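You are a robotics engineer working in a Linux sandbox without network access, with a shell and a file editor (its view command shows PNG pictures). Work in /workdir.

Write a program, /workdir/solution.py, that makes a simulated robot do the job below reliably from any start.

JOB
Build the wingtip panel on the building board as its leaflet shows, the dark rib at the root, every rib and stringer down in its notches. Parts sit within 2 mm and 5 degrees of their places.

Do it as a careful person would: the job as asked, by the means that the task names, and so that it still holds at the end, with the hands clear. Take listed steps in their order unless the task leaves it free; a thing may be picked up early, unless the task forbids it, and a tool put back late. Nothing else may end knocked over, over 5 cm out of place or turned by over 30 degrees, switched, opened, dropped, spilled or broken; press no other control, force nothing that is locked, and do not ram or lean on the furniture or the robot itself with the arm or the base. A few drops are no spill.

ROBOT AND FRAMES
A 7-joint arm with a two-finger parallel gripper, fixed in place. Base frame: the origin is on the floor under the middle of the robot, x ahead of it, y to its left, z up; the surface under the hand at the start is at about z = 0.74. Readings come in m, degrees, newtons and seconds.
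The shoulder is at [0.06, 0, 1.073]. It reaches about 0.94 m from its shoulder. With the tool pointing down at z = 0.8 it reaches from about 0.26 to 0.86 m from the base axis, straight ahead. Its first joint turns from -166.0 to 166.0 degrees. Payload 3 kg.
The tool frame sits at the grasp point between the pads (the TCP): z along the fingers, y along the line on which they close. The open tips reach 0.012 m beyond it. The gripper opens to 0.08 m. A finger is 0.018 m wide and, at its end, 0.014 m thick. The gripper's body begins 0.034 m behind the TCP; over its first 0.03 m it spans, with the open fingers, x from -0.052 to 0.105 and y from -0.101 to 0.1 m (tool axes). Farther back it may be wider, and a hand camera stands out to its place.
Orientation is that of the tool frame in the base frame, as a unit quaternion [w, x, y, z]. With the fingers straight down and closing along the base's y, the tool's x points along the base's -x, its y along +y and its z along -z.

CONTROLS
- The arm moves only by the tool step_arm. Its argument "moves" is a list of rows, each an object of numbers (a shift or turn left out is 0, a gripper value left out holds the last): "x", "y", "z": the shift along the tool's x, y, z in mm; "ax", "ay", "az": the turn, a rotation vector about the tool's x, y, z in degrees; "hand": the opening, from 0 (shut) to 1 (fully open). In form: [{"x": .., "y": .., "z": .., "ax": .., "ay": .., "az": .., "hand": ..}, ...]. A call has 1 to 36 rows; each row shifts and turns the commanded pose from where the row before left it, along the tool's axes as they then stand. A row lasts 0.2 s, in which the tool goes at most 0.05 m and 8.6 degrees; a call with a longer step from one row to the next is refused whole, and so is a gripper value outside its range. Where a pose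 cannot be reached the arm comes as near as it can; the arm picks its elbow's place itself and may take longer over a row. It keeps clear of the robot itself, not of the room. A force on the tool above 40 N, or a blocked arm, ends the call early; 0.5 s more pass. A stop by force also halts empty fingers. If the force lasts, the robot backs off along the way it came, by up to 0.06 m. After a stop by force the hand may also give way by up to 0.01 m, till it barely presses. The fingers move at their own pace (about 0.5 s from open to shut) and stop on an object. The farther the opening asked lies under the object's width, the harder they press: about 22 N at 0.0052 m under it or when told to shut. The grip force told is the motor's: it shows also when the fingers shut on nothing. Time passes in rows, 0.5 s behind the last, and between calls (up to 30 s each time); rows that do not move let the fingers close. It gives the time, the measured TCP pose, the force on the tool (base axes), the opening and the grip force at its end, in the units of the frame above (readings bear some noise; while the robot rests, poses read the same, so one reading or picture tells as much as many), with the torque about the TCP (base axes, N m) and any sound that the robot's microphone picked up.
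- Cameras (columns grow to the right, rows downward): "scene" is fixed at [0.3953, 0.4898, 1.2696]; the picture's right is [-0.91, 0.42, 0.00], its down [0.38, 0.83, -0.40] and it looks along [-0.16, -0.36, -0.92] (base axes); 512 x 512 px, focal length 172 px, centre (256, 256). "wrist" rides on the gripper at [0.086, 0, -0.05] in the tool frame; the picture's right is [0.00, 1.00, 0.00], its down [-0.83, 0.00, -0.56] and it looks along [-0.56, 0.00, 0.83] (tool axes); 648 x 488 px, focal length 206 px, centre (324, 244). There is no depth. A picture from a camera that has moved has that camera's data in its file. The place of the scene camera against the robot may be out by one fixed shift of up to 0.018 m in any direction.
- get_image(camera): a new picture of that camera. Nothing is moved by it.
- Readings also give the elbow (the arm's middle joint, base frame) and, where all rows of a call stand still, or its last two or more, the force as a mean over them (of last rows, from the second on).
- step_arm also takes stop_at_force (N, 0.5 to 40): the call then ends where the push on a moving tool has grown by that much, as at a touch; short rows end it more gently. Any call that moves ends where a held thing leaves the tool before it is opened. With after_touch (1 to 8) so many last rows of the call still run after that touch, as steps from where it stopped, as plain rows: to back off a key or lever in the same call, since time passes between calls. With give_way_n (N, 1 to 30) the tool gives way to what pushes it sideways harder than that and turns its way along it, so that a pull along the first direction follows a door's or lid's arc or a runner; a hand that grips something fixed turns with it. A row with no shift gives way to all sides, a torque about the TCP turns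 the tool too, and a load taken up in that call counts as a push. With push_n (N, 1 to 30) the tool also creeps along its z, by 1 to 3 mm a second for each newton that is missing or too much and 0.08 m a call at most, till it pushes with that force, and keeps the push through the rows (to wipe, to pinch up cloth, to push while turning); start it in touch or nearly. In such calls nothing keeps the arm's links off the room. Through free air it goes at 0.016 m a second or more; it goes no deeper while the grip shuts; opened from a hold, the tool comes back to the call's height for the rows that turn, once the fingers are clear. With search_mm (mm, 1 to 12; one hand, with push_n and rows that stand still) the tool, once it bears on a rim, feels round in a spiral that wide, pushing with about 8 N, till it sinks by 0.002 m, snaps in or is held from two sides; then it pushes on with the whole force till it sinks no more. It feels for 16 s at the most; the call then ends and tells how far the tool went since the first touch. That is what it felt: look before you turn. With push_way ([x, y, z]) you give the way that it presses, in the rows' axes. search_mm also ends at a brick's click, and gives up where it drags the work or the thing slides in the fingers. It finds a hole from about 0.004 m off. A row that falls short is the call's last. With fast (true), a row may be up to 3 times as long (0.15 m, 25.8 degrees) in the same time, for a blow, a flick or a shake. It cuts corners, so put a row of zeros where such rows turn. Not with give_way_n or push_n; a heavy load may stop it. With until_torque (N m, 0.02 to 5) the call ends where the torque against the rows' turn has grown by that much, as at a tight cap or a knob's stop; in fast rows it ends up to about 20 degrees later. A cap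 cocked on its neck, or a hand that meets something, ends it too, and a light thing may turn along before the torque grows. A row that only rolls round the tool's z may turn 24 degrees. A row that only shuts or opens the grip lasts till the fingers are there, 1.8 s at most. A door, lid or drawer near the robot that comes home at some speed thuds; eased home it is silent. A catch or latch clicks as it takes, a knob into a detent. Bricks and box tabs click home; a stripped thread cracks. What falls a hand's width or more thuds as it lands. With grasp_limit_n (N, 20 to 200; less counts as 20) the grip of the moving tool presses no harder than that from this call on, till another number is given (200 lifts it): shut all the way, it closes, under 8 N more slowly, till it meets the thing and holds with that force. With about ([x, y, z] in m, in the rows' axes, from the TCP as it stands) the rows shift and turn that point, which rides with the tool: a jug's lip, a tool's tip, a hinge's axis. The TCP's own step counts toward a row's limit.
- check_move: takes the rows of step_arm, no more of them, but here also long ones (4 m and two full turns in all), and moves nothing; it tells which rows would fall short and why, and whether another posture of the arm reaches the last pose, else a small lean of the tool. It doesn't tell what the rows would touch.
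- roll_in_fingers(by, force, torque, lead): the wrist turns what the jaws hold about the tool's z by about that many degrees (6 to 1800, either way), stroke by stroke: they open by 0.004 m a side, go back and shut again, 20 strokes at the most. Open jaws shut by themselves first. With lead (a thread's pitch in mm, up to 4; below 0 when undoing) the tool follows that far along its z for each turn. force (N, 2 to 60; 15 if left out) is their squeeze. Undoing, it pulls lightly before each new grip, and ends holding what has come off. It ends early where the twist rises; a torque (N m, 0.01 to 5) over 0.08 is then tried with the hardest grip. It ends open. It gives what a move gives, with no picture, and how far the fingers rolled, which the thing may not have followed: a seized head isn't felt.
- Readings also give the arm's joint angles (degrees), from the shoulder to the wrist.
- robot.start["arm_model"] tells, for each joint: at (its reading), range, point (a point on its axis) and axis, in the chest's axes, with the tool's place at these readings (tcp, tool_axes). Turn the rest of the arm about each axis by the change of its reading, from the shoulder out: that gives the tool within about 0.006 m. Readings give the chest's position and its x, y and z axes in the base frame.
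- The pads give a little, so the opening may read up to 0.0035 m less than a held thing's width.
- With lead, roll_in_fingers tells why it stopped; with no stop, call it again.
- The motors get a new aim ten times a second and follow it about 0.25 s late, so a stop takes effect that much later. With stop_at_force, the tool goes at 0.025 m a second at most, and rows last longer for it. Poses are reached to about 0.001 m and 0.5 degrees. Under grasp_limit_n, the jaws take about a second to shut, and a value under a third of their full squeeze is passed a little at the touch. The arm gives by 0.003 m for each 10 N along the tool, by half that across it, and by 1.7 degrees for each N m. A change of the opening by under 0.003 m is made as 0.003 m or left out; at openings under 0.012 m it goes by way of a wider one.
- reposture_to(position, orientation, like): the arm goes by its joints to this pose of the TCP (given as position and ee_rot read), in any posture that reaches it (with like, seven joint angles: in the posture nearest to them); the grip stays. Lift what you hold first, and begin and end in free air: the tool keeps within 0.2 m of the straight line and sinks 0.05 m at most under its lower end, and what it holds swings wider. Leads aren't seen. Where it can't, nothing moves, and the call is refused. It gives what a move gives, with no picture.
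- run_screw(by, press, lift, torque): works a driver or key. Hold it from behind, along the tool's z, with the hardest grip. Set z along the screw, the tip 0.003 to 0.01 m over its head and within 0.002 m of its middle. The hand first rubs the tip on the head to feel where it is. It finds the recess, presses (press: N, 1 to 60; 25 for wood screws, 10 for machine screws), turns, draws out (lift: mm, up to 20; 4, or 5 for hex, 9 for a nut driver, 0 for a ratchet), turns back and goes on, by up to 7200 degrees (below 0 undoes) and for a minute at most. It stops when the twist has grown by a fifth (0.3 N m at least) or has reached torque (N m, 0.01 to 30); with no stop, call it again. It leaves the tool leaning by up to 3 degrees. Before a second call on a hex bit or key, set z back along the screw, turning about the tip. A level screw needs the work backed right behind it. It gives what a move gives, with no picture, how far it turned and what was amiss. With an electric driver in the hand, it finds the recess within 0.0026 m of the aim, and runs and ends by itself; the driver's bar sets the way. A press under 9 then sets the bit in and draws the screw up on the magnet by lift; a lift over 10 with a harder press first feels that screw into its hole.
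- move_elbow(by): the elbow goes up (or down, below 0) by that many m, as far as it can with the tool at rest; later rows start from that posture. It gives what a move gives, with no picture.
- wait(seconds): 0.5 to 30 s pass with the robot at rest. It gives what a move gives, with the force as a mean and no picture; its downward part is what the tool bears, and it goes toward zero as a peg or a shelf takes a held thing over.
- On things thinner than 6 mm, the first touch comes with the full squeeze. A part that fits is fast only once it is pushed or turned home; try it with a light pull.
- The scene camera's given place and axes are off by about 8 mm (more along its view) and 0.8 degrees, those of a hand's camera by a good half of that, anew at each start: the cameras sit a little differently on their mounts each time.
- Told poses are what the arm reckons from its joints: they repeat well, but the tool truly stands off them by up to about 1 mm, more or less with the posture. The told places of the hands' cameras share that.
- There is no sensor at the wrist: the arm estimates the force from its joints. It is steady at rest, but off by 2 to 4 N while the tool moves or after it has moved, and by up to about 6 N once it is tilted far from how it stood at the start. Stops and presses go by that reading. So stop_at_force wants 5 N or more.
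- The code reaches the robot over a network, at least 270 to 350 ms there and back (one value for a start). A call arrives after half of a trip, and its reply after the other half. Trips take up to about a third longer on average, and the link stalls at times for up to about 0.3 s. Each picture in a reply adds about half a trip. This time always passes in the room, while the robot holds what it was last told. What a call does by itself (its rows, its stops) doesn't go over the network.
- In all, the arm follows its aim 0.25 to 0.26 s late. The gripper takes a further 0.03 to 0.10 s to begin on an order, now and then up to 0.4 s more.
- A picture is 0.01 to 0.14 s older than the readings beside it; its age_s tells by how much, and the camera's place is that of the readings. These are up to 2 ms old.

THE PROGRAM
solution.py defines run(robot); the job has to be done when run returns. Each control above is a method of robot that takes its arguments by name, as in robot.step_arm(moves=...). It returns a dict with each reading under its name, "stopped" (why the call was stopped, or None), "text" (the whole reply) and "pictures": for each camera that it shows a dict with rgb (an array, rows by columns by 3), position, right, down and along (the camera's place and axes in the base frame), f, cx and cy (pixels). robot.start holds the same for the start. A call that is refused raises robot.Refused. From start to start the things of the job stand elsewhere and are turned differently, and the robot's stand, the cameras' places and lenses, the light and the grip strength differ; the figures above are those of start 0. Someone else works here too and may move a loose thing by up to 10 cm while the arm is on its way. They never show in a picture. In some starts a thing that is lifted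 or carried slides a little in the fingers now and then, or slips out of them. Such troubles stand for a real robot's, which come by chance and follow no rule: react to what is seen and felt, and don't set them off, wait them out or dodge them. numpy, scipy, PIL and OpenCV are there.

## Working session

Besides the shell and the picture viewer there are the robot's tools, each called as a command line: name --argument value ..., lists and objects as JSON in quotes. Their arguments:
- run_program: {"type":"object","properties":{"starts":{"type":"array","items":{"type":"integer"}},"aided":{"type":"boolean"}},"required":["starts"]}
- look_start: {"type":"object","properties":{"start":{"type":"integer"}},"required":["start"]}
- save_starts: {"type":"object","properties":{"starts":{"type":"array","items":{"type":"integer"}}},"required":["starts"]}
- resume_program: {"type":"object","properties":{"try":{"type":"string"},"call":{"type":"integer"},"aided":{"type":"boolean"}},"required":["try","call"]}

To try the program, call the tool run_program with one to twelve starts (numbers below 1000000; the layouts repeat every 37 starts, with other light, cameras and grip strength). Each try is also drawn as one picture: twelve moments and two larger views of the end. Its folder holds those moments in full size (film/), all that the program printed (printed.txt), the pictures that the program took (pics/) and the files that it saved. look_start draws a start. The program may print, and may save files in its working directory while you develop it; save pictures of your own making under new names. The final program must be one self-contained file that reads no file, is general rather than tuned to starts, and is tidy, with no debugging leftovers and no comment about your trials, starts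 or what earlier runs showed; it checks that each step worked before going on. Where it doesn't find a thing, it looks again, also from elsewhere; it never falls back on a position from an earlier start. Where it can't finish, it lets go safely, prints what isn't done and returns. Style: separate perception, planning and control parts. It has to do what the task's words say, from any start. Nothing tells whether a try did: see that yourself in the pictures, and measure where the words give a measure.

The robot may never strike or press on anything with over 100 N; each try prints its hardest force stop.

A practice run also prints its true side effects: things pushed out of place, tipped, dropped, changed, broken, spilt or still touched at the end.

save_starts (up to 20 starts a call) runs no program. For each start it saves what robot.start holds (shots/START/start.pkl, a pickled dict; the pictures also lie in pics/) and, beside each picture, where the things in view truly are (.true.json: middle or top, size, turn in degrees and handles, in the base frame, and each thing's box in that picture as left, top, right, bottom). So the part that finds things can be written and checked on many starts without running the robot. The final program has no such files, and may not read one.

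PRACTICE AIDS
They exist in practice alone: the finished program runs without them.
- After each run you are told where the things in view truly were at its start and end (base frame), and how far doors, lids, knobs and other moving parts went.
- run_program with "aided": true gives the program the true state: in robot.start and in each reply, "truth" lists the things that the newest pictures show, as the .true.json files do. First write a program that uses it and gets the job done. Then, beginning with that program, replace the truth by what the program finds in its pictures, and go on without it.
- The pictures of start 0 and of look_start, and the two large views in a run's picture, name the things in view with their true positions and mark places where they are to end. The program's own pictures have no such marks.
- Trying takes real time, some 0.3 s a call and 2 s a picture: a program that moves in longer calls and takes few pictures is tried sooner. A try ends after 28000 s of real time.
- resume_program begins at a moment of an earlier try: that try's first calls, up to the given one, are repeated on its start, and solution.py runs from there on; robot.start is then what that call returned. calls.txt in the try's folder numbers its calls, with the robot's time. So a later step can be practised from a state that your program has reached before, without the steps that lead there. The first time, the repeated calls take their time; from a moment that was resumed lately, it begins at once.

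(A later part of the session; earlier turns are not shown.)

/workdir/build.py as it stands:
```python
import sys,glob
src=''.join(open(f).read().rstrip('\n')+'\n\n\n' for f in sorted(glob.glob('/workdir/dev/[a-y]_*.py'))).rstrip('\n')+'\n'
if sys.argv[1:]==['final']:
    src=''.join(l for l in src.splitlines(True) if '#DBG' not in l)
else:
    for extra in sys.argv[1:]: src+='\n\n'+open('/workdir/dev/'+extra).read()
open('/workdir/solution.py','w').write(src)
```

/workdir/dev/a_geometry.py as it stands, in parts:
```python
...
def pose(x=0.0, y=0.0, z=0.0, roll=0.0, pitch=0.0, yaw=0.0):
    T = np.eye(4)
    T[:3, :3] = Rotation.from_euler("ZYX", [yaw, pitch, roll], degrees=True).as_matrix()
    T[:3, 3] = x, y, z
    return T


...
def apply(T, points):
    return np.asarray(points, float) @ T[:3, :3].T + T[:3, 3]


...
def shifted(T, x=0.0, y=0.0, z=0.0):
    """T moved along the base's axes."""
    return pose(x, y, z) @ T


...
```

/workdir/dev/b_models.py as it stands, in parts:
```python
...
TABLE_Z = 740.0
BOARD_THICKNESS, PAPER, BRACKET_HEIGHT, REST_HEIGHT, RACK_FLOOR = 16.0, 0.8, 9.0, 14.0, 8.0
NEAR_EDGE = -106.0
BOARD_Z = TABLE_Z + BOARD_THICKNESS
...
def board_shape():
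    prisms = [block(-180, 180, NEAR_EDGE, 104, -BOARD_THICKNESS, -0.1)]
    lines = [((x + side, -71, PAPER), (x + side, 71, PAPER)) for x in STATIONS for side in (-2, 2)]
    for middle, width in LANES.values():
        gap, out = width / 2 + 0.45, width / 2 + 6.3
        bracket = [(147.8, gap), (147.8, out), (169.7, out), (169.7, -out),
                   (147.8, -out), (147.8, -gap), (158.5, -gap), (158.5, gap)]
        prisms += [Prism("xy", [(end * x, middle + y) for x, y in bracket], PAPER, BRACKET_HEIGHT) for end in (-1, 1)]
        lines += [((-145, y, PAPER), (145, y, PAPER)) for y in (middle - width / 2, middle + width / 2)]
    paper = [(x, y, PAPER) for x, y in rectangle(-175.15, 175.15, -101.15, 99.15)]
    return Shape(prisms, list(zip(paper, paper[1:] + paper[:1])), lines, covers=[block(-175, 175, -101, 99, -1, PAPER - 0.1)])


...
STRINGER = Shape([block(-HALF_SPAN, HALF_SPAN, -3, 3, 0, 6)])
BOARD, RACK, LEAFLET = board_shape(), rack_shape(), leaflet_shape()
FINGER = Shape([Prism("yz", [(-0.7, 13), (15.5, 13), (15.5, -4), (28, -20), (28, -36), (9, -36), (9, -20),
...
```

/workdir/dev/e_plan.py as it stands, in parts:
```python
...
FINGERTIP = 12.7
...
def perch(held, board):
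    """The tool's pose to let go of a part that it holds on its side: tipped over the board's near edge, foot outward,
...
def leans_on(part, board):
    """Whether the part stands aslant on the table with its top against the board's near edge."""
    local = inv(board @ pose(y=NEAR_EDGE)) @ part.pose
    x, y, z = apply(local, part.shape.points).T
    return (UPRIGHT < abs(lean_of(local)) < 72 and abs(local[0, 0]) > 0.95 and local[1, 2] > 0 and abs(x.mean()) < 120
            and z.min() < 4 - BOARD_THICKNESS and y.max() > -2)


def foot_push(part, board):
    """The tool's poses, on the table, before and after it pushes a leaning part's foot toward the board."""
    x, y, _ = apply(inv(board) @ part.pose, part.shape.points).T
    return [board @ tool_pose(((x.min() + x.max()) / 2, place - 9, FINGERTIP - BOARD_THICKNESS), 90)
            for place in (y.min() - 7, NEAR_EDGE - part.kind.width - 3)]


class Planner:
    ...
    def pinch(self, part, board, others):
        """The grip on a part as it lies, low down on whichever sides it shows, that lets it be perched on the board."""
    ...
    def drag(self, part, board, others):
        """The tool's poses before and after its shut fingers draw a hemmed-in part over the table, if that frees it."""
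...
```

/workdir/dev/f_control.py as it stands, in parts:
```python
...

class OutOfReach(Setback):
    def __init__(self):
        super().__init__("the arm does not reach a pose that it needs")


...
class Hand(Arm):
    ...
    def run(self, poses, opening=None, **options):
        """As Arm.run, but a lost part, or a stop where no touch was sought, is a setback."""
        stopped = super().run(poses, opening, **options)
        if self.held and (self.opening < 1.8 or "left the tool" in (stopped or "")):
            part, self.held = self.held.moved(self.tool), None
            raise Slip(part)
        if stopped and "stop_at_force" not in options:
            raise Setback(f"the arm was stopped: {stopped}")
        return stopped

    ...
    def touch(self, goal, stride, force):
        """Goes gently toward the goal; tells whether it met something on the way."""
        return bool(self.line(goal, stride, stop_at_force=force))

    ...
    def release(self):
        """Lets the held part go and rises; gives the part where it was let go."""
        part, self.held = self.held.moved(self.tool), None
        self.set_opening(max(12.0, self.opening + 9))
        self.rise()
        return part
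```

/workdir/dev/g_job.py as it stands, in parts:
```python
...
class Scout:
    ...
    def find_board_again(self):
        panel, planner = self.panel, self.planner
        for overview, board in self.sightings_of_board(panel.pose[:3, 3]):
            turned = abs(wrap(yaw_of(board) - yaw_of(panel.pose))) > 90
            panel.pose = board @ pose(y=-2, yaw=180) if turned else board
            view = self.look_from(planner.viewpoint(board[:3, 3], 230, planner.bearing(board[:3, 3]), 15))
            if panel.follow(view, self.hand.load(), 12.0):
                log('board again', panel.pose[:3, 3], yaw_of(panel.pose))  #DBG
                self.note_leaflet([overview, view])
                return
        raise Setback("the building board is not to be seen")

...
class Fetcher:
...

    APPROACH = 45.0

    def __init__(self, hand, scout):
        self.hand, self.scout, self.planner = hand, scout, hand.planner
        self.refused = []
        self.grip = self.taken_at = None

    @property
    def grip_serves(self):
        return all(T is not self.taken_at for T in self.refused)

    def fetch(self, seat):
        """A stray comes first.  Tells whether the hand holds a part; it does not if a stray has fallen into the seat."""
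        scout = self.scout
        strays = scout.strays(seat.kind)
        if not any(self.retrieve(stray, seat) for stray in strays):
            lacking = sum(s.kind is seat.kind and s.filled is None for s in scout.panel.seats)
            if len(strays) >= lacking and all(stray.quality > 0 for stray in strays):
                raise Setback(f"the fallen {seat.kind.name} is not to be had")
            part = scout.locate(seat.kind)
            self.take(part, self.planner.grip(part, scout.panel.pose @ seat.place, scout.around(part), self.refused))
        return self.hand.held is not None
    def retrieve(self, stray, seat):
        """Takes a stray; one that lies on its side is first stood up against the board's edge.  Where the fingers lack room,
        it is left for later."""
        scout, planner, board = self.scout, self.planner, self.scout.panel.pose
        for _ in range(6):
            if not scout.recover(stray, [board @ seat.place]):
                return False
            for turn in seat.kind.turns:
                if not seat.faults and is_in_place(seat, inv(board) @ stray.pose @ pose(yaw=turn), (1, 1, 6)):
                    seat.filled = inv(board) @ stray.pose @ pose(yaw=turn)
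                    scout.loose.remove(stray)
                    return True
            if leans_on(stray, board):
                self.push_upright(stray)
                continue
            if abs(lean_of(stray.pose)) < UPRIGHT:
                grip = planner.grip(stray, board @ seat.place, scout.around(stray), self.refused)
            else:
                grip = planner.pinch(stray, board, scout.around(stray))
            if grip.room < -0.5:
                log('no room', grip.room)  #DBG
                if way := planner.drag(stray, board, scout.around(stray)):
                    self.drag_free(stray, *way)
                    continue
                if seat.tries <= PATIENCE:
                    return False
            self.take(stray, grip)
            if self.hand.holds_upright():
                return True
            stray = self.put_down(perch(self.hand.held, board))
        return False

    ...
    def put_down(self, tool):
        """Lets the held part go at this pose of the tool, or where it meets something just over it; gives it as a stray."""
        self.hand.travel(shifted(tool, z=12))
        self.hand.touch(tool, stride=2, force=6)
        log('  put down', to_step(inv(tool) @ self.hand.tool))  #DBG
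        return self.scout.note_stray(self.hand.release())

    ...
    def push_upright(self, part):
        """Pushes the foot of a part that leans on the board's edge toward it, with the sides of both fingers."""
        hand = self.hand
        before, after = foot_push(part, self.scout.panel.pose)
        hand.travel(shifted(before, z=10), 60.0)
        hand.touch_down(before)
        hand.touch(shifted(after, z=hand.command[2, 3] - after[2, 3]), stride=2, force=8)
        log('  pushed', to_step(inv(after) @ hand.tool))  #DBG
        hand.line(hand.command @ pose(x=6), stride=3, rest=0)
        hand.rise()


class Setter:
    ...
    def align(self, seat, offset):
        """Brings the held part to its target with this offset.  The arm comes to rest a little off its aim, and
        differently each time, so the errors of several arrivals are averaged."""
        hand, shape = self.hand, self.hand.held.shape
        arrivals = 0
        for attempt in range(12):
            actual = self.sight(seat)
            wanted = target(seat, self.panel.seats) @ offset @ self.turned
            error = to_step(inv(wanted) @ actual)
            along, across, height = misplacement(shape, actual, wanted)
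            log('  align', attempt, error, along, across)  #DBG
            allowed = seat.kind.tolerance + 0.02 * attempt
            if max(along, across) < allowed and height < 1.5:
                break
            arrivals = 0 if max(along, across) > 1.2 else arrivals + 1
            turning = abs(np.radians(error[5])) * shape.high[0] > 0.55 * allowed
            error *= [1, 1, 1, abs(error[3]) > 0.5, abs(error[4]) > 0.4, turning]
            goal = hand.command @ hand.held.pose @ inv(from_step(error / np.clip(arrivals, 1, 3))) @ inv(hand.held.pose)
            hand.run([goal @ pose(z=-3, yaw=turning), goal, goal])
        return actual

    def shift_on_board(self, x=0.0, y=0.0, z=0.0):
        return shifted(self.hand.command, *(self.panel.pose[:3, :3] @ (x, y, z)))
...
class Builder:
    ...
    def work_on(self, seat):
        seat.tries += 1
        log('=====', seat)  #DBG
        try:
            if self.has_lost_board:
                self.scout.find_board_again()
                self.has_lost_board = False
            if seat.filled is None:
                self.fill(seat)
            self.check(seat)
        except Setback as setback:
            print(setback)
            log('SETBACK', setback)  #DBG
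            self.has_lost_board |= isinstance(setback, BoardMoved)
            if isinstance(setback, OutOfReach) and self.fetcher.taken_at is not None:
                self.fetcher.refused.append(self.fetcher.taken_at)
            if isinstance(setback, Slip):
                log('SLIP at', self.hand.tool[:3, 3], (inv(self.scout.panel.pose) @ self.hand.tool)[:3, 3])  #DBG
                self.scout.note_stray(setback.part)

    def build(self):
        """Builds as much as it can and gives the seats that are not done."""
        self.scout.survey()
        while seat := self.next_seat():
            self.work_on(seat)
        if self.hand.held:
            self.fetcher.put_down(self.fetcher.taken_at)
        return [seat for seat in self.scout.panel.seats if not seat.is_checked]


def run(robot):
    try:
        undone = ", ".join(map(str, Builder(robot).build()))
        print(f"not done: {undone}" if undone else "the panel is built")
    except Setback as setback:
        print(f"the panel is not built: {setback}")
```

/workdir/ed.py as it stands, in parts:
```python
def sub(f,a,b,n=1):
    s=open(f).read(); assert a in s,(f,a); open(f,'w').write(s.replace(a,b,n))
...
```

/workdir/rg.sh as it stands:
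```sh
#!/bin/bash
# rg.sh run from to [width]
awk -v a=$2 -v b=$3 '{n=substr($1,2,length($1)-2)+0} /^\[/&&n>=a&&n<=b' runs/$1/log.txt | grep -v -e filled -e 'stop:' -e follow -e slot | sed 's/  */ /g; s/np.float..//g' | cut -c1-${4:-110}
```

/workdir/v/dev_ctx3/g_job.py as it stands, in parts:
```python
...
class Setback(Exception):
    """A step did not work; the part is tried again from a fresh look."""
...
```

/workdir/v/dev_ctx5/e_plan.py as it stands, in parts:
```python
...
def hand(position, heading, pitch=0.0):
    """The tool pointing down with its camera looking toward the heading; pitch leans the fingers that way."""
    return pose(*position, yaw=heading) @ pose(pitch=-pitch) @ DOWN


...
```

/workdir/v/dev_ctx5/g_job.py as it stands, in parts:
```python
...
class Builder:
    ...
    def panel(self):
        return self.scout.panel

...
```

```bash
cd /workdir && ./rg.sh 038_start12 274 345 150; sed -n '/^30[0-9] /,/^32[5] /p' runs/038_start12/joints.txt | cut -c1-110; ls runs/038_start12 runs/038_start12/film | head -40; ./rg.sh 038_start8 141 220 130
```

```text
[274] HOLD [ 0.42 0.15 0.24 -0.04 -0.08 -0.08] 0.93 0.78 5.00
[276] hold [-0.29 -0.02 -0.47 0.02 0.23 -0.01] 0.91 0.83 5.00
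[276] align 0 [ 0.01 -0.51 13.02 -0.06 0.26 -0.04] 0.01 0.63
[278] slid? 0.86 0.33 0.93 0.83 [ 0.88 1.91 -2.6 ]
[278] hold [ 0.88 0.1 1.91 0.02 -2.6 0.1 ] 0.93 0.83 5.00
[278] align 1 [ 0.72 0.48 2.62 -0.02 -2.56 0.12] 0.88 0.82
[280] hold [ 0.3 0.05 0.85 0.02 -0.91 0.03] 0.92 0.79 5.00
[280] align 2 [ 1.22 -0. 2.85 0.16 -2.39 -0.19] 1.35 0.54
[282] slid? 0.80 0.34 0.92 0.75 [ 1.21 2.57 -3.21]
[282] hold [ 1.21 -0.09 2.57 0. -3.21 -0.11] 0.92 0.75 5.00
[282] align 3 [ 1.04 0.01 2.03 0.07 -3.18 -0.11] 1.29 0.33
[284] slid? 0.73 0.31 0.91 0.77 [ 0.62 2.12 -3.03]
[284] hold [ 0.62 -0.08 2.12 -0. -3.03 -0.07] 0.91 0.77 5.00
[284] align 4 [ 0.51 -0.23 1.95 0.09 -2.83 0.01] 0.70 0.24
[286] slid? 0.75 0.23 0.92 0.75 [ 0.57 1.37 -2.76]
[286] hold [ 0.57 0.28 1.37 -0. -2.76 0.31] 0.92 0.75 5.00
[286] align 5 [ 1.07 0.64 1.35 0.11 -3.09 0.3 ] 1.30 1.45
[288] slid? 0.70 0.31 0.89 0.69 [ 1.08 1.78 -2.92]
[288] hold [ 1.08 -0.01 1.78 -0.01 -2.92 0.01] 0.89 0.69 5.00
[288] align 6 [ 0.45 -0.46 2. -0.2 -2.78 -0.12] 0.64 0.78
[290] slid? 0.60 0.38 0.89 0.82 [ 0.72 1.72 -3.07]
[290] hold [ 0.72 -0.05 1.72 -0.01 -3.07 -0.08] 0.89 0.82 5.00
[290] align 7 [ 0.8 0.64 1.49 0.07 -2.97 0.02] 1.01 0.70
[292] hold [ 0.53 0.07 0.81 -0. -1.1 0.08] 0.89 0.79 5.00
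[292] align 8 [ 1.02 0.4 1.79 0.07 -2.69 0.12] 1.19 0.74
[294] hold [ 0.41 0.06 0.57 -0. -1.02 0.05] 0.91 0.75 5.00
[294] align 9 [ 0.71 0.49 1.86 -0.1 -2.8 0.17] 0.90 0.98
[296] hold [ 0.4 -0.07 0.58 -0. -1.02 -0.07] 0.90 0.81 5.00
[296] align 10 [ 1.35 -0.02 2. 0.04 -2.84 -0.2 ] 1.55 0.57
[298] slid? 0.58 0.00 0.91 0.81 [ 0.49 1.58 -2.96]
[298] hold [ 0.49 0. 1.58 -0. -2.96 -0.08] 0.91 0.81 5.00
[298] align 11 [ 0.33 0.58 1.55 0.09 -3.04 0.23] 0.56 1.19
[300] DOWN True 12.65 9.19 [-1.1 2.5 2.5] [-0.3 -0.33 0. ]
[302] DOWN True 12.28 9.01 [0.3 1.5 1.6] [-0.06 -0.09 -0.04]
[304] DOWN True 12.21 9.29 [ 1.4 2.7 -1.1] [-0.16 0.07 0.21]
[306] DOWN True 12.28 9.29 [1.9 2.5 0.5] [-0.18 0.09 0.07]
[308] DOWN True 11.71 9.29 [0.5 3.5 0.5] [-0.29 -0.06 0.01]
[308] stuck (0, 0)
[310] slid? 0.17 0.00 0.70 0.00 [ 2.02 2.83 -4.58]
[310] hold [ 2.02 -0.13 2.83 -0. -4.58 -0.15] 0.70 0.00 5.00
[310] align 0 [ 2.42 -0.27 1.65 -0.04 -4.07 -0.06] 2.82 0.43
[312] slid? 0.14 0.00 0.73 0.00 [ 1.07 1.45 -2.33]
[312] hold [ 1.07 -0.12 1.45 -0.01 -2.33 -0.04] 0.73 0.00 5.00
[312] align 1 [ 0.36 -0.49 2.27 -0.01 -2.74 -0.13] 0.54 0.85
[314] slid? 0.53 0.00 0.63 0.00 [ 0.24 0.35 -0.51]
[314] hold [ 0.13 0.03 0.32 -0. -0.28 0.13] 0.53 0.00 5.00
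[314] align 2 [ 2.08 0.41 3.32 0.11 -1.55 -0.4 ] 2.14 1.53
[316] slid? 0.62 0.00 0.62 0.00 [ 0.13 0.01 -0.29]
[316] hold [ 0.12 -0.01 0.02 0.01 -0.27 -0.12] 0.62 0.00 5.00
[316] align 3 [ 1.97 0.38 3.56 0.18 -1.58 -0.14] 2.03 0.78
[318] slid? 0.63 0.00 0.64 0.00 [ 0.03 -0.01 -0.06]
[318] hold [ 0.02 -0.02 -0. -0. -0.05 0.01] 0.63 0.00 5.00
[318] align 4 [ 1.73 0.94 3.89 0.56 -1.29 -0.06] 1.77 1.13
[320] slid? 0.63 0.00 0.63 0.00 [ 0.01 0.01 -0.03]
[320] hold [ 0.02 0.02 0. 0. -0.04 -0.02] 0.63 0.00 5.00
[320] align 5 [ 0.71 1.2 3.68 0.09 -1.42 -0.19] 0.76 1.71
[322] slid? 0.62 0.00 0.62 0.00 [ 0.02 -0.01 -0.06]
[322] hold [ 0.02 0.01 -0. 0. -0.05 -0.01] 0.62 0.00 5.00
[322] align 6 [ 0.97 1.29 3.92 0.27 -1.2 0.23] 1.00 1.91
[323] SETBACK the arm was stopped: stopped in row 3: the force on the tool passed its limit at 40 N (the readings are from after the stop); the comman
[323] ===== spar at x 0, y 19 mm
[325] ASTRAY [ 2.77 -0.76 -0.19 0.19 -0.05 0.18] [24.7, 28.6, 25.8, 127.6, 37.3, 34.2, -126.3]
[327] slid? 0.49 0.00 0.65 0.00 [ 0.14 -0.16 -0.29]
[327] hold [ 0.02 0.09 -0.15 0.02 -0.06 -0.08] 0.49 0.00 5.00
[327] align 0 [-0. -0.04 14.02 0.11 -0.16 -0.33] 0.01 0.96
[329] slid? 0.49 0.00 0.65 0.00 [-0.02 -0.07 0.04]
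[329] hold [ 0.08 0.01 0.02 -0.02 -0.16 0.22] 0.49 0.00 5.00
[329] align 1 [ 1.45 0.21 3.53 0.03 -1.95 -0.02] 1.54 0.27
[331] slid? 0.66 0.00 0.67 0.00 [-0.08 -0.07 0.18]
[331] hold [-0.08 0.01 -0.08 -0. 0.16 0.12] 0.66 0.00 5.00
[331] align 2 [ 1.44 1.14 4.2 0.38 -1.12 -0. ] 1.48 1.17
[333] slid? 0.65 0.00 0.67 0.00 [ 0.01 0.03 -0.02]
[333] hold [ 0.01 -0.01 0.04 -0. -0.01 -0. ] 0.65 0.00 5.00
[333] align 3 [ 1.46 1.42 3.85 0.79 -1.31 0.24] 1.50 2.06
[335] slid? 0.69 0.00 0.70 0.00 [-0. 0.03 0. ]
[335] hold [-0. 0.03 0.03 0. 0. -0.01] 0.69 0.00 5.00
[335] align 4 [ 1.3 1.77 3.92 0.18 -1.2 -0.01] 1.33 1.81
[337] slid? 0.66 0.00 0.66 0.00 [ 0.01 0.03 -0.03]
[337] hold [ 0.02 0.02 0.03 0. -0.03 -0.01] 0.66 0.00 5.00
[337] align 5 [ 0.98 1.64 3.91 0.45 -1.22 0.23] 1.01 2.26
[339] slid? 0.66 0.00 0.66 0.00 [ 0.03 -0.04 -0.07]
[339] hold [ 0.03 -0.04 -0.03 -0.01 -0.06 0.01] 0.66 0.00 5.00
[339] align 6 [ 0.9 1.97 3.87 0.91 -1.21 0.06] 0.93 2.11
[340] SETBACK the arm was stopped: stopped in row 2: the force on the tool passed its limit at 44 N (the readings are from after the stop); the comman
[340] ===== spar at x 0, y 19 mm
[342] slid? 0.62 0.00 0.68 0.00 [-0.16 -0.01 0.34]
[342] hold [-0.03 0.03 0.03 0.01 0.07 -0.17] 0.62 0.00 5.00
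[342] align 0 [-1.43 -0.18 12.12 0.16 0.72 -0.21] 1.45 0.75
[344] slid? 0.65 0.00 0.66 0.00 [-0.05 -0.07 0.1 ]
[344] hold [-0.05 -0.05 -0.08 -0.01 0.1 0.15] 0.65 0.00 5.00
[344] align 1 [ 2.12 0.76 3.37 -0.01 -1.65 -0.27] 2.19 1.50
300 step_arm 10.6 35.0 39.9 129.9 7.5 24.9 -103.2 | 0.3486 0.4441 0.796 []
301 step_arm 10.3 34.7 40.1 130.2 7.7 25.0 -103.1 | 0.3482 0.4438 0.7981 []
302 step_arm 10.5 35.0 40.0 130.0 7.5 24.8 -103.2 | 0.3484 0.4441 0.7959 []
303 step_arm 10.3 34.8 40.2 130.1 7.6 25.1 -103.1 | 0.3485 0.4441 0.7981 []
304 step_arm 10.5 35.1 39.9 129.9 7.4 24.9 -103.1 | 0.3488 0.4443 0.7961 []
305 step_arm 10.2 34.7 40.2 130.2 7.6 24.9 -103.0 | 0.3481 0.4437 0.7981 []
306 step_arm 10.4 35.1 40.0 130.0 7.4 24.9 -103.0 | 0.3483 0.4442 0.7961 []
307 step_arm 10.1 34.8 40.2 130.1 7.5 25.0 -103.1 | 0.3491 0.4432 0.7976 []
308 step_arm 10.3 35.1 40.0 130.0 7.3 24.9 -103.1 | 0.3493 0.4436 0.7961 []
309 step_arm 10.2 34.9 40.2 130.0 7.4 25.1 -103.0 | 0.3486 0.4435 0.7975 []
311 step_arm 6.4 36.8 43.2 129.7 9.5 26.0 -106.1 | 0.3476 0.4445 0.7991 []
313 step_arm 4.7 37.5 44.4 129.5 10.3 26.4 -107.3 | 0.3501 0.4437 0.8006 []
315 step_arm 4.4 37.7 44.6 129.5 10.3 26.7 -107.6 | 0.3499 0.4436 0.801 []
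317 step_arm 3.9 37.9 45.1 129.5 10.4 26.4 -108.1 | 0.3501 0.4441 0.8016 []
319 step_arm 4.4 37.9 44.7 129.2 10.2 26.9 -107.5 | 0.3496 0.4453 0.8011 []
321 step_arm 4.0 38.1 45.0 129.2 10.1 27.1 -108.0 | 0.3497 0.4448 0.8015 []
323 step_arm 3.8 38.2 45.3 129.2 10.0 26.8 -108.1 | 0.3488 0.4464 0.8025 []
324 move_elbow 26.4 29.6 24.8 127.4 36.9 32.1 -126.2 | 0.3511 0.4453 0.8017 ['out of reach, approached as far 
325 step_arm 24.7 28.6 25.8 127.6 37.3 34.2 -126.3 | 0.3512 0.4433 0.811 []
runs/038_start12:
calls.txt
film
film.png
joints.txt
log.txt
pics
printed.txt
solution.py
views.pkl

runs/038_start12/film:
00_0s.png
01_20s.png
02_48s.png
03_85s.png
04_171s.png
05_241s.png
06_333s.png
07_436s.png
08_598s.png
09_800s.png
10_988s.png
11_1165s.png
[141] near [ 0.09 0.1 0.18 -0.06 -0.01 -0.02] 0.96 0.91 224.32
[143] down [-0.1 0.01 0.46 0.11 -0.08 0.01] [ 1. -1.3 1. ]
[144] shut 4.80 6.00 [ 1.5 -1.4 0.5]
[146] HOLD [ 0.03 -0.05 0.11 -0.01 -0.16 0.24] 0.92 0.87 4.80
[149] hold [ 0. 0.01 0.02 -0.04 0.01 0.03] 0.93 0.81 4.80
[149] align 0 [-0.34 -0.82 13.49 -0.26 0.37 -0.26] 0.34 1.53
[151] hold [-0.09 0.01 -0.06 0.11 0.03 -0.01] 0.88 0.80 4.80
[151] align 1 [ 0.32 0.05 -0.5 -0.24 0.39 -0.09] 0.33 0.30
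[153] hold [-0.04 -0.01 -0.04 -0.03 0. 0.01] 0.89 0.76 4.80
[153] align 2 [ 0.15 0.23 0.07 -0.21 0.4 0.08] 0.15 0.45
[155] hold [ 0.01 0. 0.03 -0.05 -0.02 -0. ] 0.90 0.78 4.80
[155] align 3 [-0.63 -0.35 0.64 -0.17 0.41 0.05] 0.64 0.47
[157] hold [-0.02 -0.01 -0.03 0.02 0.01 0. ] 0.90 0.75 4.80
[157] align 4 [-0.4 0.01 0.25 -0.13 0.42 0.05] 0.41 0.14
[159] hold [ 0.04 0.03 0.03 0.08 0. -0.01] 0.89 0.79 4.80
[159] align 5 [-0.15 0.02 -0.35 -0.37 0.03 0.04] 0.15 0.12
[160] DOWN True 12.65 0.25 [ 1.6 -0.4 2.3] [ 0.06 0.01 -0.08]
[161] hold [ 0. -0.05 0.02 -0.1 0.02 -0.01] 0.91 0.77 4.80
[161] sits (0, 0) [ 0.05 0.17 0.54 -0.46 0.04 -0. ]
[168] INSPECT leading edge at x 0, y 73 mm [-0.22 0.27 0.51 0.63 0.11 0.06] 0.93 0.94 445.03 [0.23 0.43 0.82] 
[168] INSPECT spar at x 0, y 19 mm [-0.42 0.23 0.09 0.36 0.06 -0.02] 0.91 0.81 385.62 [0.42 0.29 0.27] J
[168] END 238.65
```

```bash
cd /workdir && cat lib.py; cat dev/d_find.py
```

```text
import glob,pickle,json,time,sys
src=''.join(open(f).read() for f in sorted(glob.glob('/workdir/dev/[a-y]_*.py')))
open('/workdir/v/_all.py','w').write(src)
exec(compile(src,'/workdir/v/_all.py','exec'))
np.set_printoptions(suppress=True,linewidth=200,precision=2)
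def loadpic(d,n):
    return list(pickle.load(open(f'{d}/{n}.pkl','rb'))['pictures'].values())[0]
def draw(view,groups,sc=2,crop=None,gain=1.3,others=()):
    im=cv2.resize(np.clip(view.rgb[...,::-1]*gain,0,255).astype(np.uint8),None,fx=sc,fy=sc,interpolation=cv2.INTER_CUBIC)
    allb=list(groups)+list(others)
    for b in groups:
        o=Outline(view,[b],[x for x in allb if x is not b])
        if len(o)==0: continue
        off,tr=o.nearest(1.0)
        for p,w,f,t in zip(o.pixels,o.weights,off,tr):
            c=(255,128,0) if w<0.2 else (0,255,0) if t>0.25 and abs(f)<0.7 else (0,0,255)
            cv2.circle(im,tuple(int(x) for x in np.rint(((p+0.5)*sc-0.5)*16)),12,c,-1,cv2.LINE_AA,4)
    if crop: im=im[int(crop[1]*sc):int(crop[3]*sc),int(crop[0]*sc):int(crop[2]*sc)]
    return im
def tile(ims,cols,name='/workdir/v/a.png'):
    h=max(i.shape[0] for i in ims); w=max(i.shape[1] for i in ims)
    ims=[np.pad(i,((0,h-i.shape[0]),(0,w-i.shape[1]),(0,0))) for i in ims]
    while len(ims)%cols: ims.append(np.zeros_like(ims[0]))
    cv2.imwrite(name,np.vstack([np.hstack(ims[k:k+cols]) for k in range(0,len(ims),cols)]))
def log(*a): print(*a)
def runviews(run):
    out={}; f=open(f'/workdir/runs/{run}/views.pkl','rb')
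    while True:
        try: n,tool,P,told,op,clock=pickle.load(f)
        except EOFError: return out
        out[n]=(tool,P,told,op,clock)
def RV(run,n):
    tool,P,told,op,clock=runviews(run)[n]
    fs=sorted(glob.glob(f'/workdir/runs/{run}/pics/*_wrist.png')); ns=sorted(runviews(run)); name=fs[1:][ns.index(n)]
    j=json.load(open(name[:-3]+'json')); 
    v=View(dict(rgb=cv2.imread(name)[...,::-1],f=j.get('f'),cx=j.get('cx'),cy=j.get('cy'),right=j['right'],down=j['down'],along=j['along'],position=j['position']))
    v.tool,v.pose,v.told,v.gripper=tool,P,told,gripper_bodies(tool,op); v.name=name; return v
KINDS={k.name:k for k in (TRAILING,LEADING,SLOTTED_SPAR,PLAIN_RIB,DARK_RIB,SQUARE_STRINGER)}
def drops(prefix):
    out=[]
    for f in sorted(glob.glob(f'/workdir/runs/{prefix}_*/state_*.pkl'),key=lambda f:(f.split('/')[-2],int(f.split('state_')[1][:-4]))):
        s=pickle.load(open(f,'rb'))
        if 'views' in s: s['run']=f.split('/')[-2]; out.append(s)
    return out
def scene_of(s):
    P=Panel(s['board'])
    for seat,f in zip(P.seats,s['filled']): seat.filled=f
    loose=[Part(KINDS[n].shape,T,KINDS[n],q) for n,T,q in s['loose']]
    return P,loose
def truths(s):
    t=s['truth']; return t if isinstance(t,list) else t['things']
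# ======================================================================================
# Perception: finding things anywhere in a picture
# ======================================================================================


def redness(rgb):
    return rgb[..., 0] - 2 * rgb[..., 1] + rgb[..., 2]


def blueness(rgb):
    return np.clip(6 * (rgb[..., 2] - rgb[..., 0]) / (rgb[..., 2] + rgb[..., 0] + 10) - 0.4, 0, 1)


def whiteness(rgb):
    return rgb.min(-1)


class Overhead:
    """Features of a picture, laid out on a level square as seen from above."""

    def __init__(self, view, features, centre, radius, cell=2.0):
        self.centre, self.cell, self.middle = np.asarray(centre, float), cell, int(radius / cell)
        steps = np.arange(-self.middle, self.middle + 1) * cell
        pixels, depth = view.project(self.centre + np.stack(np.broadcast_arrays(steps, steps[:, None], 0), -1))
        seen = (depth > 10) & np.all((pixels > 0) & (pixels < view.size - 1), -1)
        seen &= np.hypot(steps, steps[:, None]) < radius
        colours = view.colours(pixels)
        self.layers = [np.where(seen, f(colours), np.nan).astype(np.float32) for f in features]

    def box(self, layer, length, width):
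        """The layer's mean over a box around each cell."""
        kernels = [np.clip(size / self.cell / 2 + 0.5 - np.abs(np.arange(-n, n + 1)), 0, 1).astype(np.float32)
                   for size in (length, width) for n in [int(size / self.cell / 2 + 0.499)]]
        return cv2.sepFilter2D(layer, -1, *(k / k.sum() for k in kernels))

    def at(self, layer, x, y):
        """The layer's value that far from each cell."""
        return np.roll(layer, (-round(y / self.cell), -round(x / self.cell)), (0, 1))

    def matches(self, response, turns, count, size):
        """The level poses with the best response, no two of them within a box of that size."""
        found, side = [], 2 * self.middle + 1
        for turn in turns:
            warp = cv2.getRotationMatrix2D((self.middle, self.middle), float(turn), 1.0)
            score = np.nan_to_num(response(self, *(cv2.warpAffine(layer, warp, (side, side), borderValue=np.nan)
                                                   for layer in self.layers)))
            for _ in range(count):
                _, best, _, (i, j) = cv2.minMaxLoc(score)
                found.append((best, turn, (i - self.middle) * self.cell, (j - self.middle) * self.cell))
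                di, dj = (int(s / self.cell / 2) for s in size)
                score[max(j - dj, 0):j + dj + 1, max(i - di, 0):i + di + 1] = 0
        kept = []
        for best, turn, x, y in sorted(found, reverse=True)[:40 * count]:
            T = pose(*self.centre, yaw=turn) @ pose(x, y)
            if best > 0 and all(np.any(np.abs(apply(inv(K), T[:3, 3])[:2]) > np.divide(size, 2)) for _, K in kept):
                kept.append((best, T))
        return kept[:count]


def board_response(top, red, white):
    """Six red brackets with paper between them."""
    red = top.box(red, 16, 14)
    brackets = np.sort([np.nan_to_num(top.at(red, x, y)) for x in (-162, 162) for y, _ in LANES.values()], 0)
    return np.minimum(brackets[1] + brackets[0], top.box(np.nan_to_num(white), 300, 180))


def rack_response(top, blue):
    """A blue plate of the rack's size, barred by ribs, with no blue around it."""
    blue = cv2.morphologyEx(np.nan_to_num(blue), cv2.MORPH_CLOSE, np.ones((int(100 / top.cell) | 1, 3)))
    return 2 * top.box(blue, 162, 200) - top.box(blue, 182, 220) * 1.6


def leaflet_response(top, white):
    """A white sheet that begins along a straight edge of the leaflet's width."""
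    sheet = top.box(white, 20, 12)
    step = np.minimum(top.at(sheet, 0, 9), top.at(sheet, 0, 40) + 40) - top.at(top.box(white, 20, 4), 0, -3)
    return top.box(np.nan_to_num(step).clip(-10, 60), LEAFLET_SIZE[0], 2)


def crest_response(length, width):
    """A bar of that size that stands out from what is on both sides of it."""
    def response(top, wood):
        beside = top.box(wood, 14, 3)
        contrast = top.box(wood, 14, width) - np.maximum(*(top.at(beside, 0, s * (width / 2 + 4)) for s in (-1, 1)))
        unseen = top.box(np.isnan(contrast).astype(np.float32), length, 2)
        return top.box(np.nan_to_num(contrast, nan=8).clip(-4, 30), length, 2) * (unseen < 0.4)
    return response


def find_board(view, centre, radius, others=()):
    top = Overhead(view, (redness, whiteness), (*centre[:2], BOARD_Z + 6), radius, 4.0)
    fits = [fit([view], [Body(BOARD, shifted(T, z=-6) @ pose(yaw=turn))], (15, 15, 8, 1, 1, 3), others,
                [((0, 1), (10, 10)), ((1, 5), (5, 3)), ((0, 2), (5, 8))])
            for score, T in top.matches(board_response, range(0, 360, 3), 2, (300, 200)) if score > 30
            for turn in (0, 180)]
    return max(fits, key=lambda f: f.support, default=None)


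def find_leaflet(views, board):
    """It is sought beside the board, with its face toward the robot."""
    facing = np.degrees(np.arctan2(board.pose[1, 3], board.pose[0, 3])) - 90 + np.arange(-60, 61, 1.5)
    tops = [Overhead(view, (whiteness,), (*board.pose[:2, 3], TABLE_Z), 520, 3.0) for view in views]
    fits = [fit(views, [Body(LEAFLET, T)], (30, 15, 1, 0.3, 0.3, 3), [board], [((0, 1), (40, 15)), ((0, 5), (10, 3))])
            for top in tops for _, T in top.matches(leaflet_response, facing, 3, (420, 60))]
    return max(fits, key=lambda f: f.support, default=None)


def blue_plates(view, centre, radius, count):
    top = Overhead(view, (blueness,), (*centre[:2], TABLE_Z + RACK_FLOOR), radius, 4.0)
    return [level(T, TABLE_Z) for score, T in top.matches(rack_response, range(0, 180, 5), count, (300, 300)) if score > 0.1]


def find_rack(view, centre, others):
    search = [((0, 1), (25, 25)), ((1, 5), (8, 8)), ((0, 5), (8, 3))]
    return max((fit([view], [Body(RACK, T @ pose(yaw=turn))], (20, 20, 2, 0.5, 0.5, 5), others, search)
                for T in blue_plates(view, centre, 260, 2) for turn in (0, 90)), key=lambda f: f.quality, default=None)


def find_ribs(views, rack, others):
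    """The ribs that stand in the rack's slots."""
    ribs = []
    for y in RACK_SLOTS:
        slot = level(rack.pose @ pose(y=y), TABLE_Z + RACK_FLOOR)
        trials = []
        for kind, turn in itertools.product((PLAIN_RIB, DARK_RIB), (0, 180)):
            seen = fit(views, [kind.at(slot @ pose(yaw=turn))], (3, 2, 0.3, 1, 0.2, 1), [rack] + others,
                       [((0, 1), (5, 3))], rounds=(2.0, 1.0))
            rib = Part(RIB, seen.pose, kind, seen.quality)
            if has_its_colour(views, rib):
                trials.append(rib)
        log('   slot', [(t.kind.name, round(t.quality, 2)) for t in trials], top_colour(views, rib))  #DBG
        ribs += sorted(trials, key=lambda rib: rib.quality)[-1:]
    return [rib for rib in ribs if rib.quality > 0.45]


def crests(view, kind, centre, radius, known):
    """The poses of bars that look like the top of such a part and belong to nothing known, the likeliest first."""
    def is_known(bar):
        line = apply(bar, np.outer(np.linspace(-0.5, 0.5, 15), (length, 0, 0)))
        pixels = view.project(line)[0]
        return np.mean(view.sees(line, leaflets)) < 0.5 or np.median(taken.query(pixels)[0]) < 4

    _, height, length, width = kind.crest
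    leaflets = [body for body in known if body.shape is LEAFLET]
    taken = cKDTree(np.vstack([(-99, -99)] + [view.project(apply(b.pose, b.shape.points))[0] for b in known if isinstance(b, Part)]))
    top = Overhead(view, (woodiness,), (*centre[:2], TABLE_Z + REST_HEIGHT / 2 + height), radius)
    bars = top.matches(crest_response(length, width), np.arange(0, 180, 316 / length), 30, (1.6 * length, width + 22))
    return [bar for _, bar in bars if not is_known(bar)]


def poses_under(views, kind, bar):
    """The poses that a part may have whose top the first view shows as this bar."""
    x, height, length, width = kind.crest
    eye, ends = views[0].pose[:3, 3], apply(bar, [(-length / 2, 0, 0), (length / 2, 0, 0)])

    def raised(levels):
        a, b = eye + (ends - eye) * ((TABLE_Z + height + np.array(levels) - eye[2]) / (ends[:, 2] - eye[2]))[:, None]
        along, across = unit(b - a), unit(np.cross((0, 0, 1), b - a))
        return frame([along, across, np.cross(along, across)], (a + b) / 2)

    def contrast(T):
        wood = np.array([woodiness(v.colours(v.project(apply(T, band))[0])) for v in views])
        return np.clip(wood[:, 1:4].mean(1) - np.maximum(wood[:, 0], wood[:, 4]), -4, 25).mean() - abs(T[2, 0])

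    band = np.array([[(a * length, b * (width / 2 + 1.5), 0) for a in np.linspace(-0.45, 0.45, 30)]
                     for b in (-1.5, -0.6, 0, 0.6, 1.5)])
    top = max(map(raised, itertools.product(range(0, 25, 2), repeat=2)), key=contrast)
    return [top @ pose(yaw=turn) @ pose(-x, 0, -height) for turn in ((0,) if kind.symmetric else (0, 180))]


def top_colour(views, part):
    shape = part.shape
    if shape is RIB:
        points = [(x, 0, z) for x, z in ((2, 26), (9, 26.8), (15, 27.6), (22, 28), (28, 28.2), (35, 27.3))]
    else:
        points = [(x + 28, 0, part.kind.crest[1]) for x in STATIONS[:-1]]
    return np.median(np.vstack([v.colours(v.project(apply(part.pose, points))[0]) for v in views]), 0)


def has_its_colour(views, part):
    red, green, blue = top_colour(views, part)
    return blue < 0.88 * red and (part.shape is not RIB or (green < 0.8 * red) == (part.kind is DARK_RIB))


def overlap(a, b):
    """The share of the first body's middle line that runs through the second."""
    line = np.linspace(a.shape.low * (1, 0, 0), a.shape.high * (1, 0, 0), 15) + (0, 0, a.shape.high[2] / 2)
    points = apply(inv(b.pose) @ a.pose, line)
    return np.mean(np.all((points > b.shape.low - (2, 5, 12)) & (points < b.shape.high + (2, 5, 12)), 1))


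def find_strips(views, wanted, centre, radius, known):
    """Loose strips around a point, the likeliest first; wanted tells how many there may be of each kind."""
    trials = []
    for kind, count in wanted.items():
        search = [((1, 2), (4, 4)), ((4, 5), (1.5, 2)), ((0, 1), (25, 2))] + [((1, 3), (5, 12))] * (kind is SLOTTED_SPAR)
        leeway = (30, 8, 3, 5 if kind is SLOTTED_SPAR else 0.5, 2, 3)
        for bar in crests(views[0], kind, centre, radius, known)[:count + 4]:
            seen = max((fit(views, [kind.at(T)], leeway, known, search, rounds=(2.0, 1.0))
                        for T in poses_under(views, kind, bar)), key=lambda f: f.quality)
            part = Part(kind.shape, seen.pose, kind, seen.quality * min(1.0, seen.samples / 100))
            if has_its_colour(views, part) and all(v.sees(part.pose[None, :3, 3]) for v in views):
                trials.append(part)
    found = []
    for part in sorted(trials, key=lambda p: 0.2 * (p.shape is STRINGER) - p.quality):
        room = sum(p.kind is part.kind for p in found) < wanted[part.kind]
        if part.quality > 0.5 and room and all(overlap(part, p) < 0.4 for p in found):
            found.append(part)
    return found


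def fallen_poses(view, part, reach, turn):
    """Rough poses, the likeliest first, of a part that has come down on any of its sides within that reach and turn."""
    shape, (x, y, _) = part.shape, part.middle
    half = shape.high[0]
    steps = np.array([(a, b, 0, 0, 0, 0) for a in np.arange(-reach, reach, half / 18) for b in np.arange(-reach, reach, 2.0)])
    found = []
    for roll, height, yaw in itertools.product(range(0, part.kind.period, 30), (6, 32), np.arange(-turn, turn, 210 / half)):
        T, side = pose(x, y, TABLE_Z + height, yaw=yaw_of(part.pose) + yaw), pose(roll=roll) @ pose(*-shape.middle)
        outline = Outline(view, [part.at(T @ side)], ())
        if len(outline) > 10:
            merits = outline.merits(T, steps) / np.sqrt(outline.weights.sum())
            found.append((merits.max(), roll, T @ from_step(steps[merits.argmax()]) @ side))
    kept = []
    for _, roll, T in sorted(found, key=lambda f: -f[0]):
        ends = view.project(apply(T, shape.middle + np.outer((-1, 1), (half, 0, 0))))[0]
        if all(roll != other or np.abs(ends - others).max() > 14 for other, others, _ in kept):
            kept.append((roll, ends, T))
    return [T for _, _, T in kept]


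def fit_fallen(views, part, others, depth):
    """The fit of a part in any attitude.  It may lie that much nearer to the first view or farther from it."""
    middle, along = part.middle, part.pose[:3, 0]
    across = unit(np.cross(views[0].pose[:3, 3] - middle, along))
    lever = inv(part.pose) @ frame([along, across, np.cross(along, across)], middle)
    tilt = np.degrees(0.5 * depth / part.shape.high[0])
    search = [((2, 4), (depth, tilt)), ((0, 5), (12, 1.5)), ((1, 3), (3, 16)), ((2, 4), (4, 2))]
    return fit(views, [part], (10, 5, 10, 15, 5, 3), others, search, rounds=(2.0, 1.5, 1.0), lever=lever)


def find_fallen(views, part, known, reach, turn, hints=()):
    """The part as it has come down within that reach and turn of its last pose, or at one of the poses hinted at."""
    def tried(ordered, T):
        seen = fit_fallen(ordered, part.at(T), (), 26)
        return scored(fit_fallen(ordered, part.at(seen.pose), known, 4))

    def scored(seen):
        trial = part.at(seen.pose)
        points = apply(trial.pose, trial.shape.points)
        buried = sum(b.shape.contains(apply(inv(b.pose), points)).mean() for b in known)
        is_possible = points[:, 2].min() > TABLE_Z - 4 and buried < 0.25 and has_its_colour(views, trial)
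        return replace(trial, quality=seen.quality * min(1.0, seen.samples / 150) * is_possible)

    blind = [view.without(known) for view in views]
    trials = [tried(ordered, T) for ordered in (blind, blind[::-1]) for T in fallen_poses(ordered[0], part, reach, turn)[:9]]
    trials += [scored(fit_fallen(blind, part.at(T), known, 6)) for T in (part.pose, *hints)]
    best = max(trials, key=lambda p: p.quality)
    trials += [tried(blind, best.rolled(angle).pose) for angle in (180, -lean_of(best.pose), -2 * lean_of(best.pose))]
    best = max(trials, key=lambda p: p.quality)
    if part.shape is not RIB:
        trials += [tried(blind, best.pose @ pose(side * RIB_PITCH)) for side in (-1, 1)]
    best = max(trials, key=lambda p: p.quality)
    return best.rolled(-part.kind.period * round(lean_of(best.pose) / part.kind.period))


def fit_below(view, part, others):
    """The fit of a part from just over it, before it is taken."""
    lever = inv(part.pose) @ unrolled(part.pose)
    fits = [fit([view], [part], (3, 2, 0.5, 0.5, 0.2, 1), others, search, lever=lever)
            for search in ([((1, 5), (3, 1))], [((1, 5), (5, 2)), ((0, 1), (6, 1))])]
    return max(fits, key=lambda f: f.quality)


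def between_pads(local):
    """The pose in the tool's frame that a part takes when the pads shut on its sides."""
    across = np.array([0.0, np.sign(local[1, 1]), 0.0])
    along = unit(local[:3, 0] * (1, 0, 1))
    return frame([along, across, np.cross(along, across)], local[:3, 3] * (1, 0, 1))


def fit_held(view, part, others, play):
    """The fit of a part between the fingers.  Seen end on, it tells little of how it sits along the pads, so its x, z and
    pitch keep within the play, unless a wide search shows clearly that it has slid down or tipped about the pads."""
    def fitted(T, x, z, pitch, search=()):
        expected = view.tool @ between_pads(inv(view.tool) @ T)
        return fit([view], [part.at(T)], (x, 0.6, z, 0.5, pitch, 0.7), others, search, expected, (1.5, 1.0), pads)

    def is_clear(seen):
        return seen.support > 0.85 and seen.lengthwise > 0.7

    pads = pose(*apply(inv(part.pose) @ view.tool, (0, 0, 4)))
    kept = fitted(part.pose, *play)
    if is_clear(kept):
        return kept
    trials = [fitted(fitted(part.pose, 0.3, 3, 3, search).pose, 0.3, 3, 3) for search in ([((2, 4), (8, 7))], ())]
    if part.shape is not RIB:
        drawn = [fitted(fitted(seen.pose, 2, *play[1:], [((0,), (4,))]).pose, 2, *play[1:]) for seen in (kept, trials[0])]
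        trials += filter(is_clear, drawn)
    slid = max(trials, key=lambda f: f.quality - 0.02 * abs(to_step(inv(kept.pose) @ f.pose)[2]) ** 0.5)
    log('  slid?', kept.support, kept.lengthwise, slid.support, slid.lengthwise, to_step(inv(part.pose) @ slid.pose)[::2])  #DBG
    return slid if slid.quality > kept.quality + 0.12 else kept


class HandCamera:
    """Takes views whose place follows from the tool's."""

    def __init__(self, arm):
        self.arm = arm
        self.mount = inv(arm.tool) @ View(arm.reply["pictures"]["wrist"]).told
        self.correction = np.eye(4)

    def look(self):
        view = View(self.arm.picture("wrist"))
        view.tool = view.told @ inv(self.mount)
        view.tool[:3, 3] = self.arm.tool[:3, 3]
        view.told = view.tool @ self.mount
        view.pose = view.told @ self.correction
        view.gripper = gripper_bodies(view.tool, self.arm.opening)
        keep(view, self.arm)  #DBG
        return view


class Panel:
    """The board and what has been set on it, as last seen."""

    def __init__(self, board):
        self.pose = board
        self.seats = building_order()

    def parts(self, but=None):
        return [s.kind.at(self.pose @ s.filled) for s in self.seats if s.filled is not None and s is not but]

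    def bodies(self, but=None):
        return [Body(BOARD, self.pose)] + self.parts(but)

    def bearers(self, seat):
        """The seats of the parts into whose notches this seat's part goes."""
        return {RIB: self.seats[:3], STRINGER: self.seats[3:9]}.get(seat.kind.shape, [])

    def is_free(self, seat):
        """Whether nothing sits in the notches of this seat's part."""
        return all(other.filled is None for other in self.seats if seat in self.bearers(other))

    def follow(self, view, others=(), reach=0.0):
        """Takes the board's pose from a view; false if the view does not show it about there."""
        def fitted(search):
            return fit([view], self.bodies(), (3, 3, 0.7, 0.15, 0.15, 1), others, search, level(self.pose, BOARD_Z))

        seen = fitted(())
        if reach or seen.support < 0.65:
            seen = max(seen, fitted([((0, 1), (reach + 6, reach + 6)), ((1, 5), (2, 1))]), key=lambda f: f.support)
        log('  follow', seen.support, seen.samples, to_step(inv(self.pose) @ seen.pose))  #DBG
        if seen.support < 0.5 or seen.samples < 60:
            return False
        self.pose = seen.pose
        return True

    def refit(self, seat, views, leeway, others=(), search=()):
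        """The fit of a seat's part in views that are placed by this board's pose."""
        return fit(views, [seat.kind.at(self.pose @ seat.filled)], leeway, self.bodies(seat) + list(others), search)
```

View /workdir/runs/038_start12/film/09_800s.png

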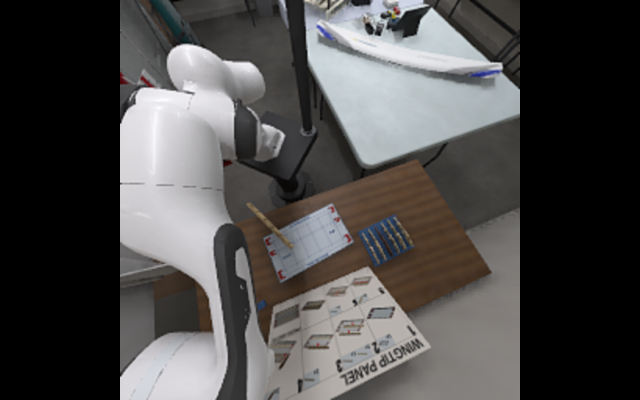

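```bash
cd /workdir && cat ed.py && cat > /tmp/e.py <<'EOF'
from ed import *
sub(D,'''    def parts(self, but=None):
        return [s.kind.at''','''    @property
    def facing(self):
        """The board's frame, turned end for end where its far edge is the one toward the robot."""
        return min(self.pose, self.pose @ END_FOR_END, key=lambda T: np.linalg.norm(apply(T, (0, NEAR_EDGE, 0))))

    def parts(self, but=None):
        return [s.kind.at''')
sub(B,'''BOARD, RACK, LEAFLET = board_shape()''','''END_FOR_END = pose(y=NEAR_EDGE + FAR_EDGE, yaw=180)
BOARD, RACK, LEAFLET = board_shape()''')
sub(B,'NEAR_EDGE = -106.0','NEAR_EDGE, FAR_EDGE = -106.0, 104.0')
sub(B,'NEAR_EDGE, 104, -BOARD','NEAR_EDGE, FAR_EDGE, -BOARD')
sub(G,'board @ pose(y=-2, yaw=180) if turned','board @ END_FOR_END if turned')
sub(G,'''        scout, planner, board = self.scout, self.planner, self.scout.panel.pose
''','''        scout, planner, board, facing = self.scout, self.planner, self.scout.panel.pose, self.scout.panel.facing
''')
sub(G,'leans_on(stray, board)','leans_on(stray, facing)')
sub(G,'planner.pinch(stray, board,','planner.pinch(stray, facing,')
sub(G,'planner.drag(stray, board,','planner.drag(stray, facing,')
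sub(G,'perch(self.hand.held, board)','perch(self.hand.held, facing)')
sub(G,'foot_push(part, self.scout.panel.pose)','foot_push(part, self.scout.panel.facing)')
sub(F,'''class OutOfReach(Setback):
''','''class Hindrance(Setback):
    """The hand did not get where it was sent; a part that it holds is better taken anew."""


class OutOfReach(Hindrance):
''')
sub(F,'raise Setback(f"the arm was stopped: {stopped}")','raise Hindrance(f"the arm was stopped: {stopped}")')
sub(G,'isinstance(setback, OutOfReach) and self.fetcher.taken_at is not None','isinstance(setback, Hindrance) and self.hand.held')
sub(G,'''            hand.run([goal @ pose(z=-3, yaw=turning), goal, goal])
        return actual
''','''            hand.run([goal @ pose(z=-3, yaw=turning), goal, goal])
        if max(along, across) > 2 or height > 4:
            raise Hindrance(f"the {seat.kind.name} does not come to rest over its seat")
''')
sub(G,'''        if self.hand.held:
            self.fetcher.put_down(self.fetcher.taken_at)
        return [seat''','''        self.let_go()
        return [seat''')
sub(G,'''    def build(self):
''','''    def let_go(self):
        """Puts a part that is still held back where it was taken, or else down where the hand is."""
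        with suppress(Setback):
            if self.hand.held:
                self.fetcher.put_down(self.fetcher.taken_at)
        with suppress(Setback):
            if self.hand.held:
                self.hand.touch(shifted(self.hand.command, z=TABLE_Z + FINGERTIP - self.hand.command[2, 3]), stride=3, force=6)
                self.hand.release()

    def build(self):
''')
EOF
PYTHONPATH=. python3 /tmp/e.py && python3 build.py dbg.py && python3 -c "import solution"; grep -n "OutOfReach" dev/g_job.py
```

```text
def sub(f,a,b,n=1):
    s=open(f).read(); assert a in s,(f,a); open(f,'w').write(s.replace(a,b,n))
def cut(f,a,b,new):
    s=open(f).read(); i=s.index(a); j=s.index(b,i) if b else len(s); open(f,'w').write(s[:i]+new+s[j:])
A,B,C,D,E,F,G=['/workdir/dev/'+n for n in 'a_geometry.py b_models.py c_fit.py d_find.py e_plan.py f_control.py g_job.py'.split()]
18:        with suppress(OutOfReach):
```

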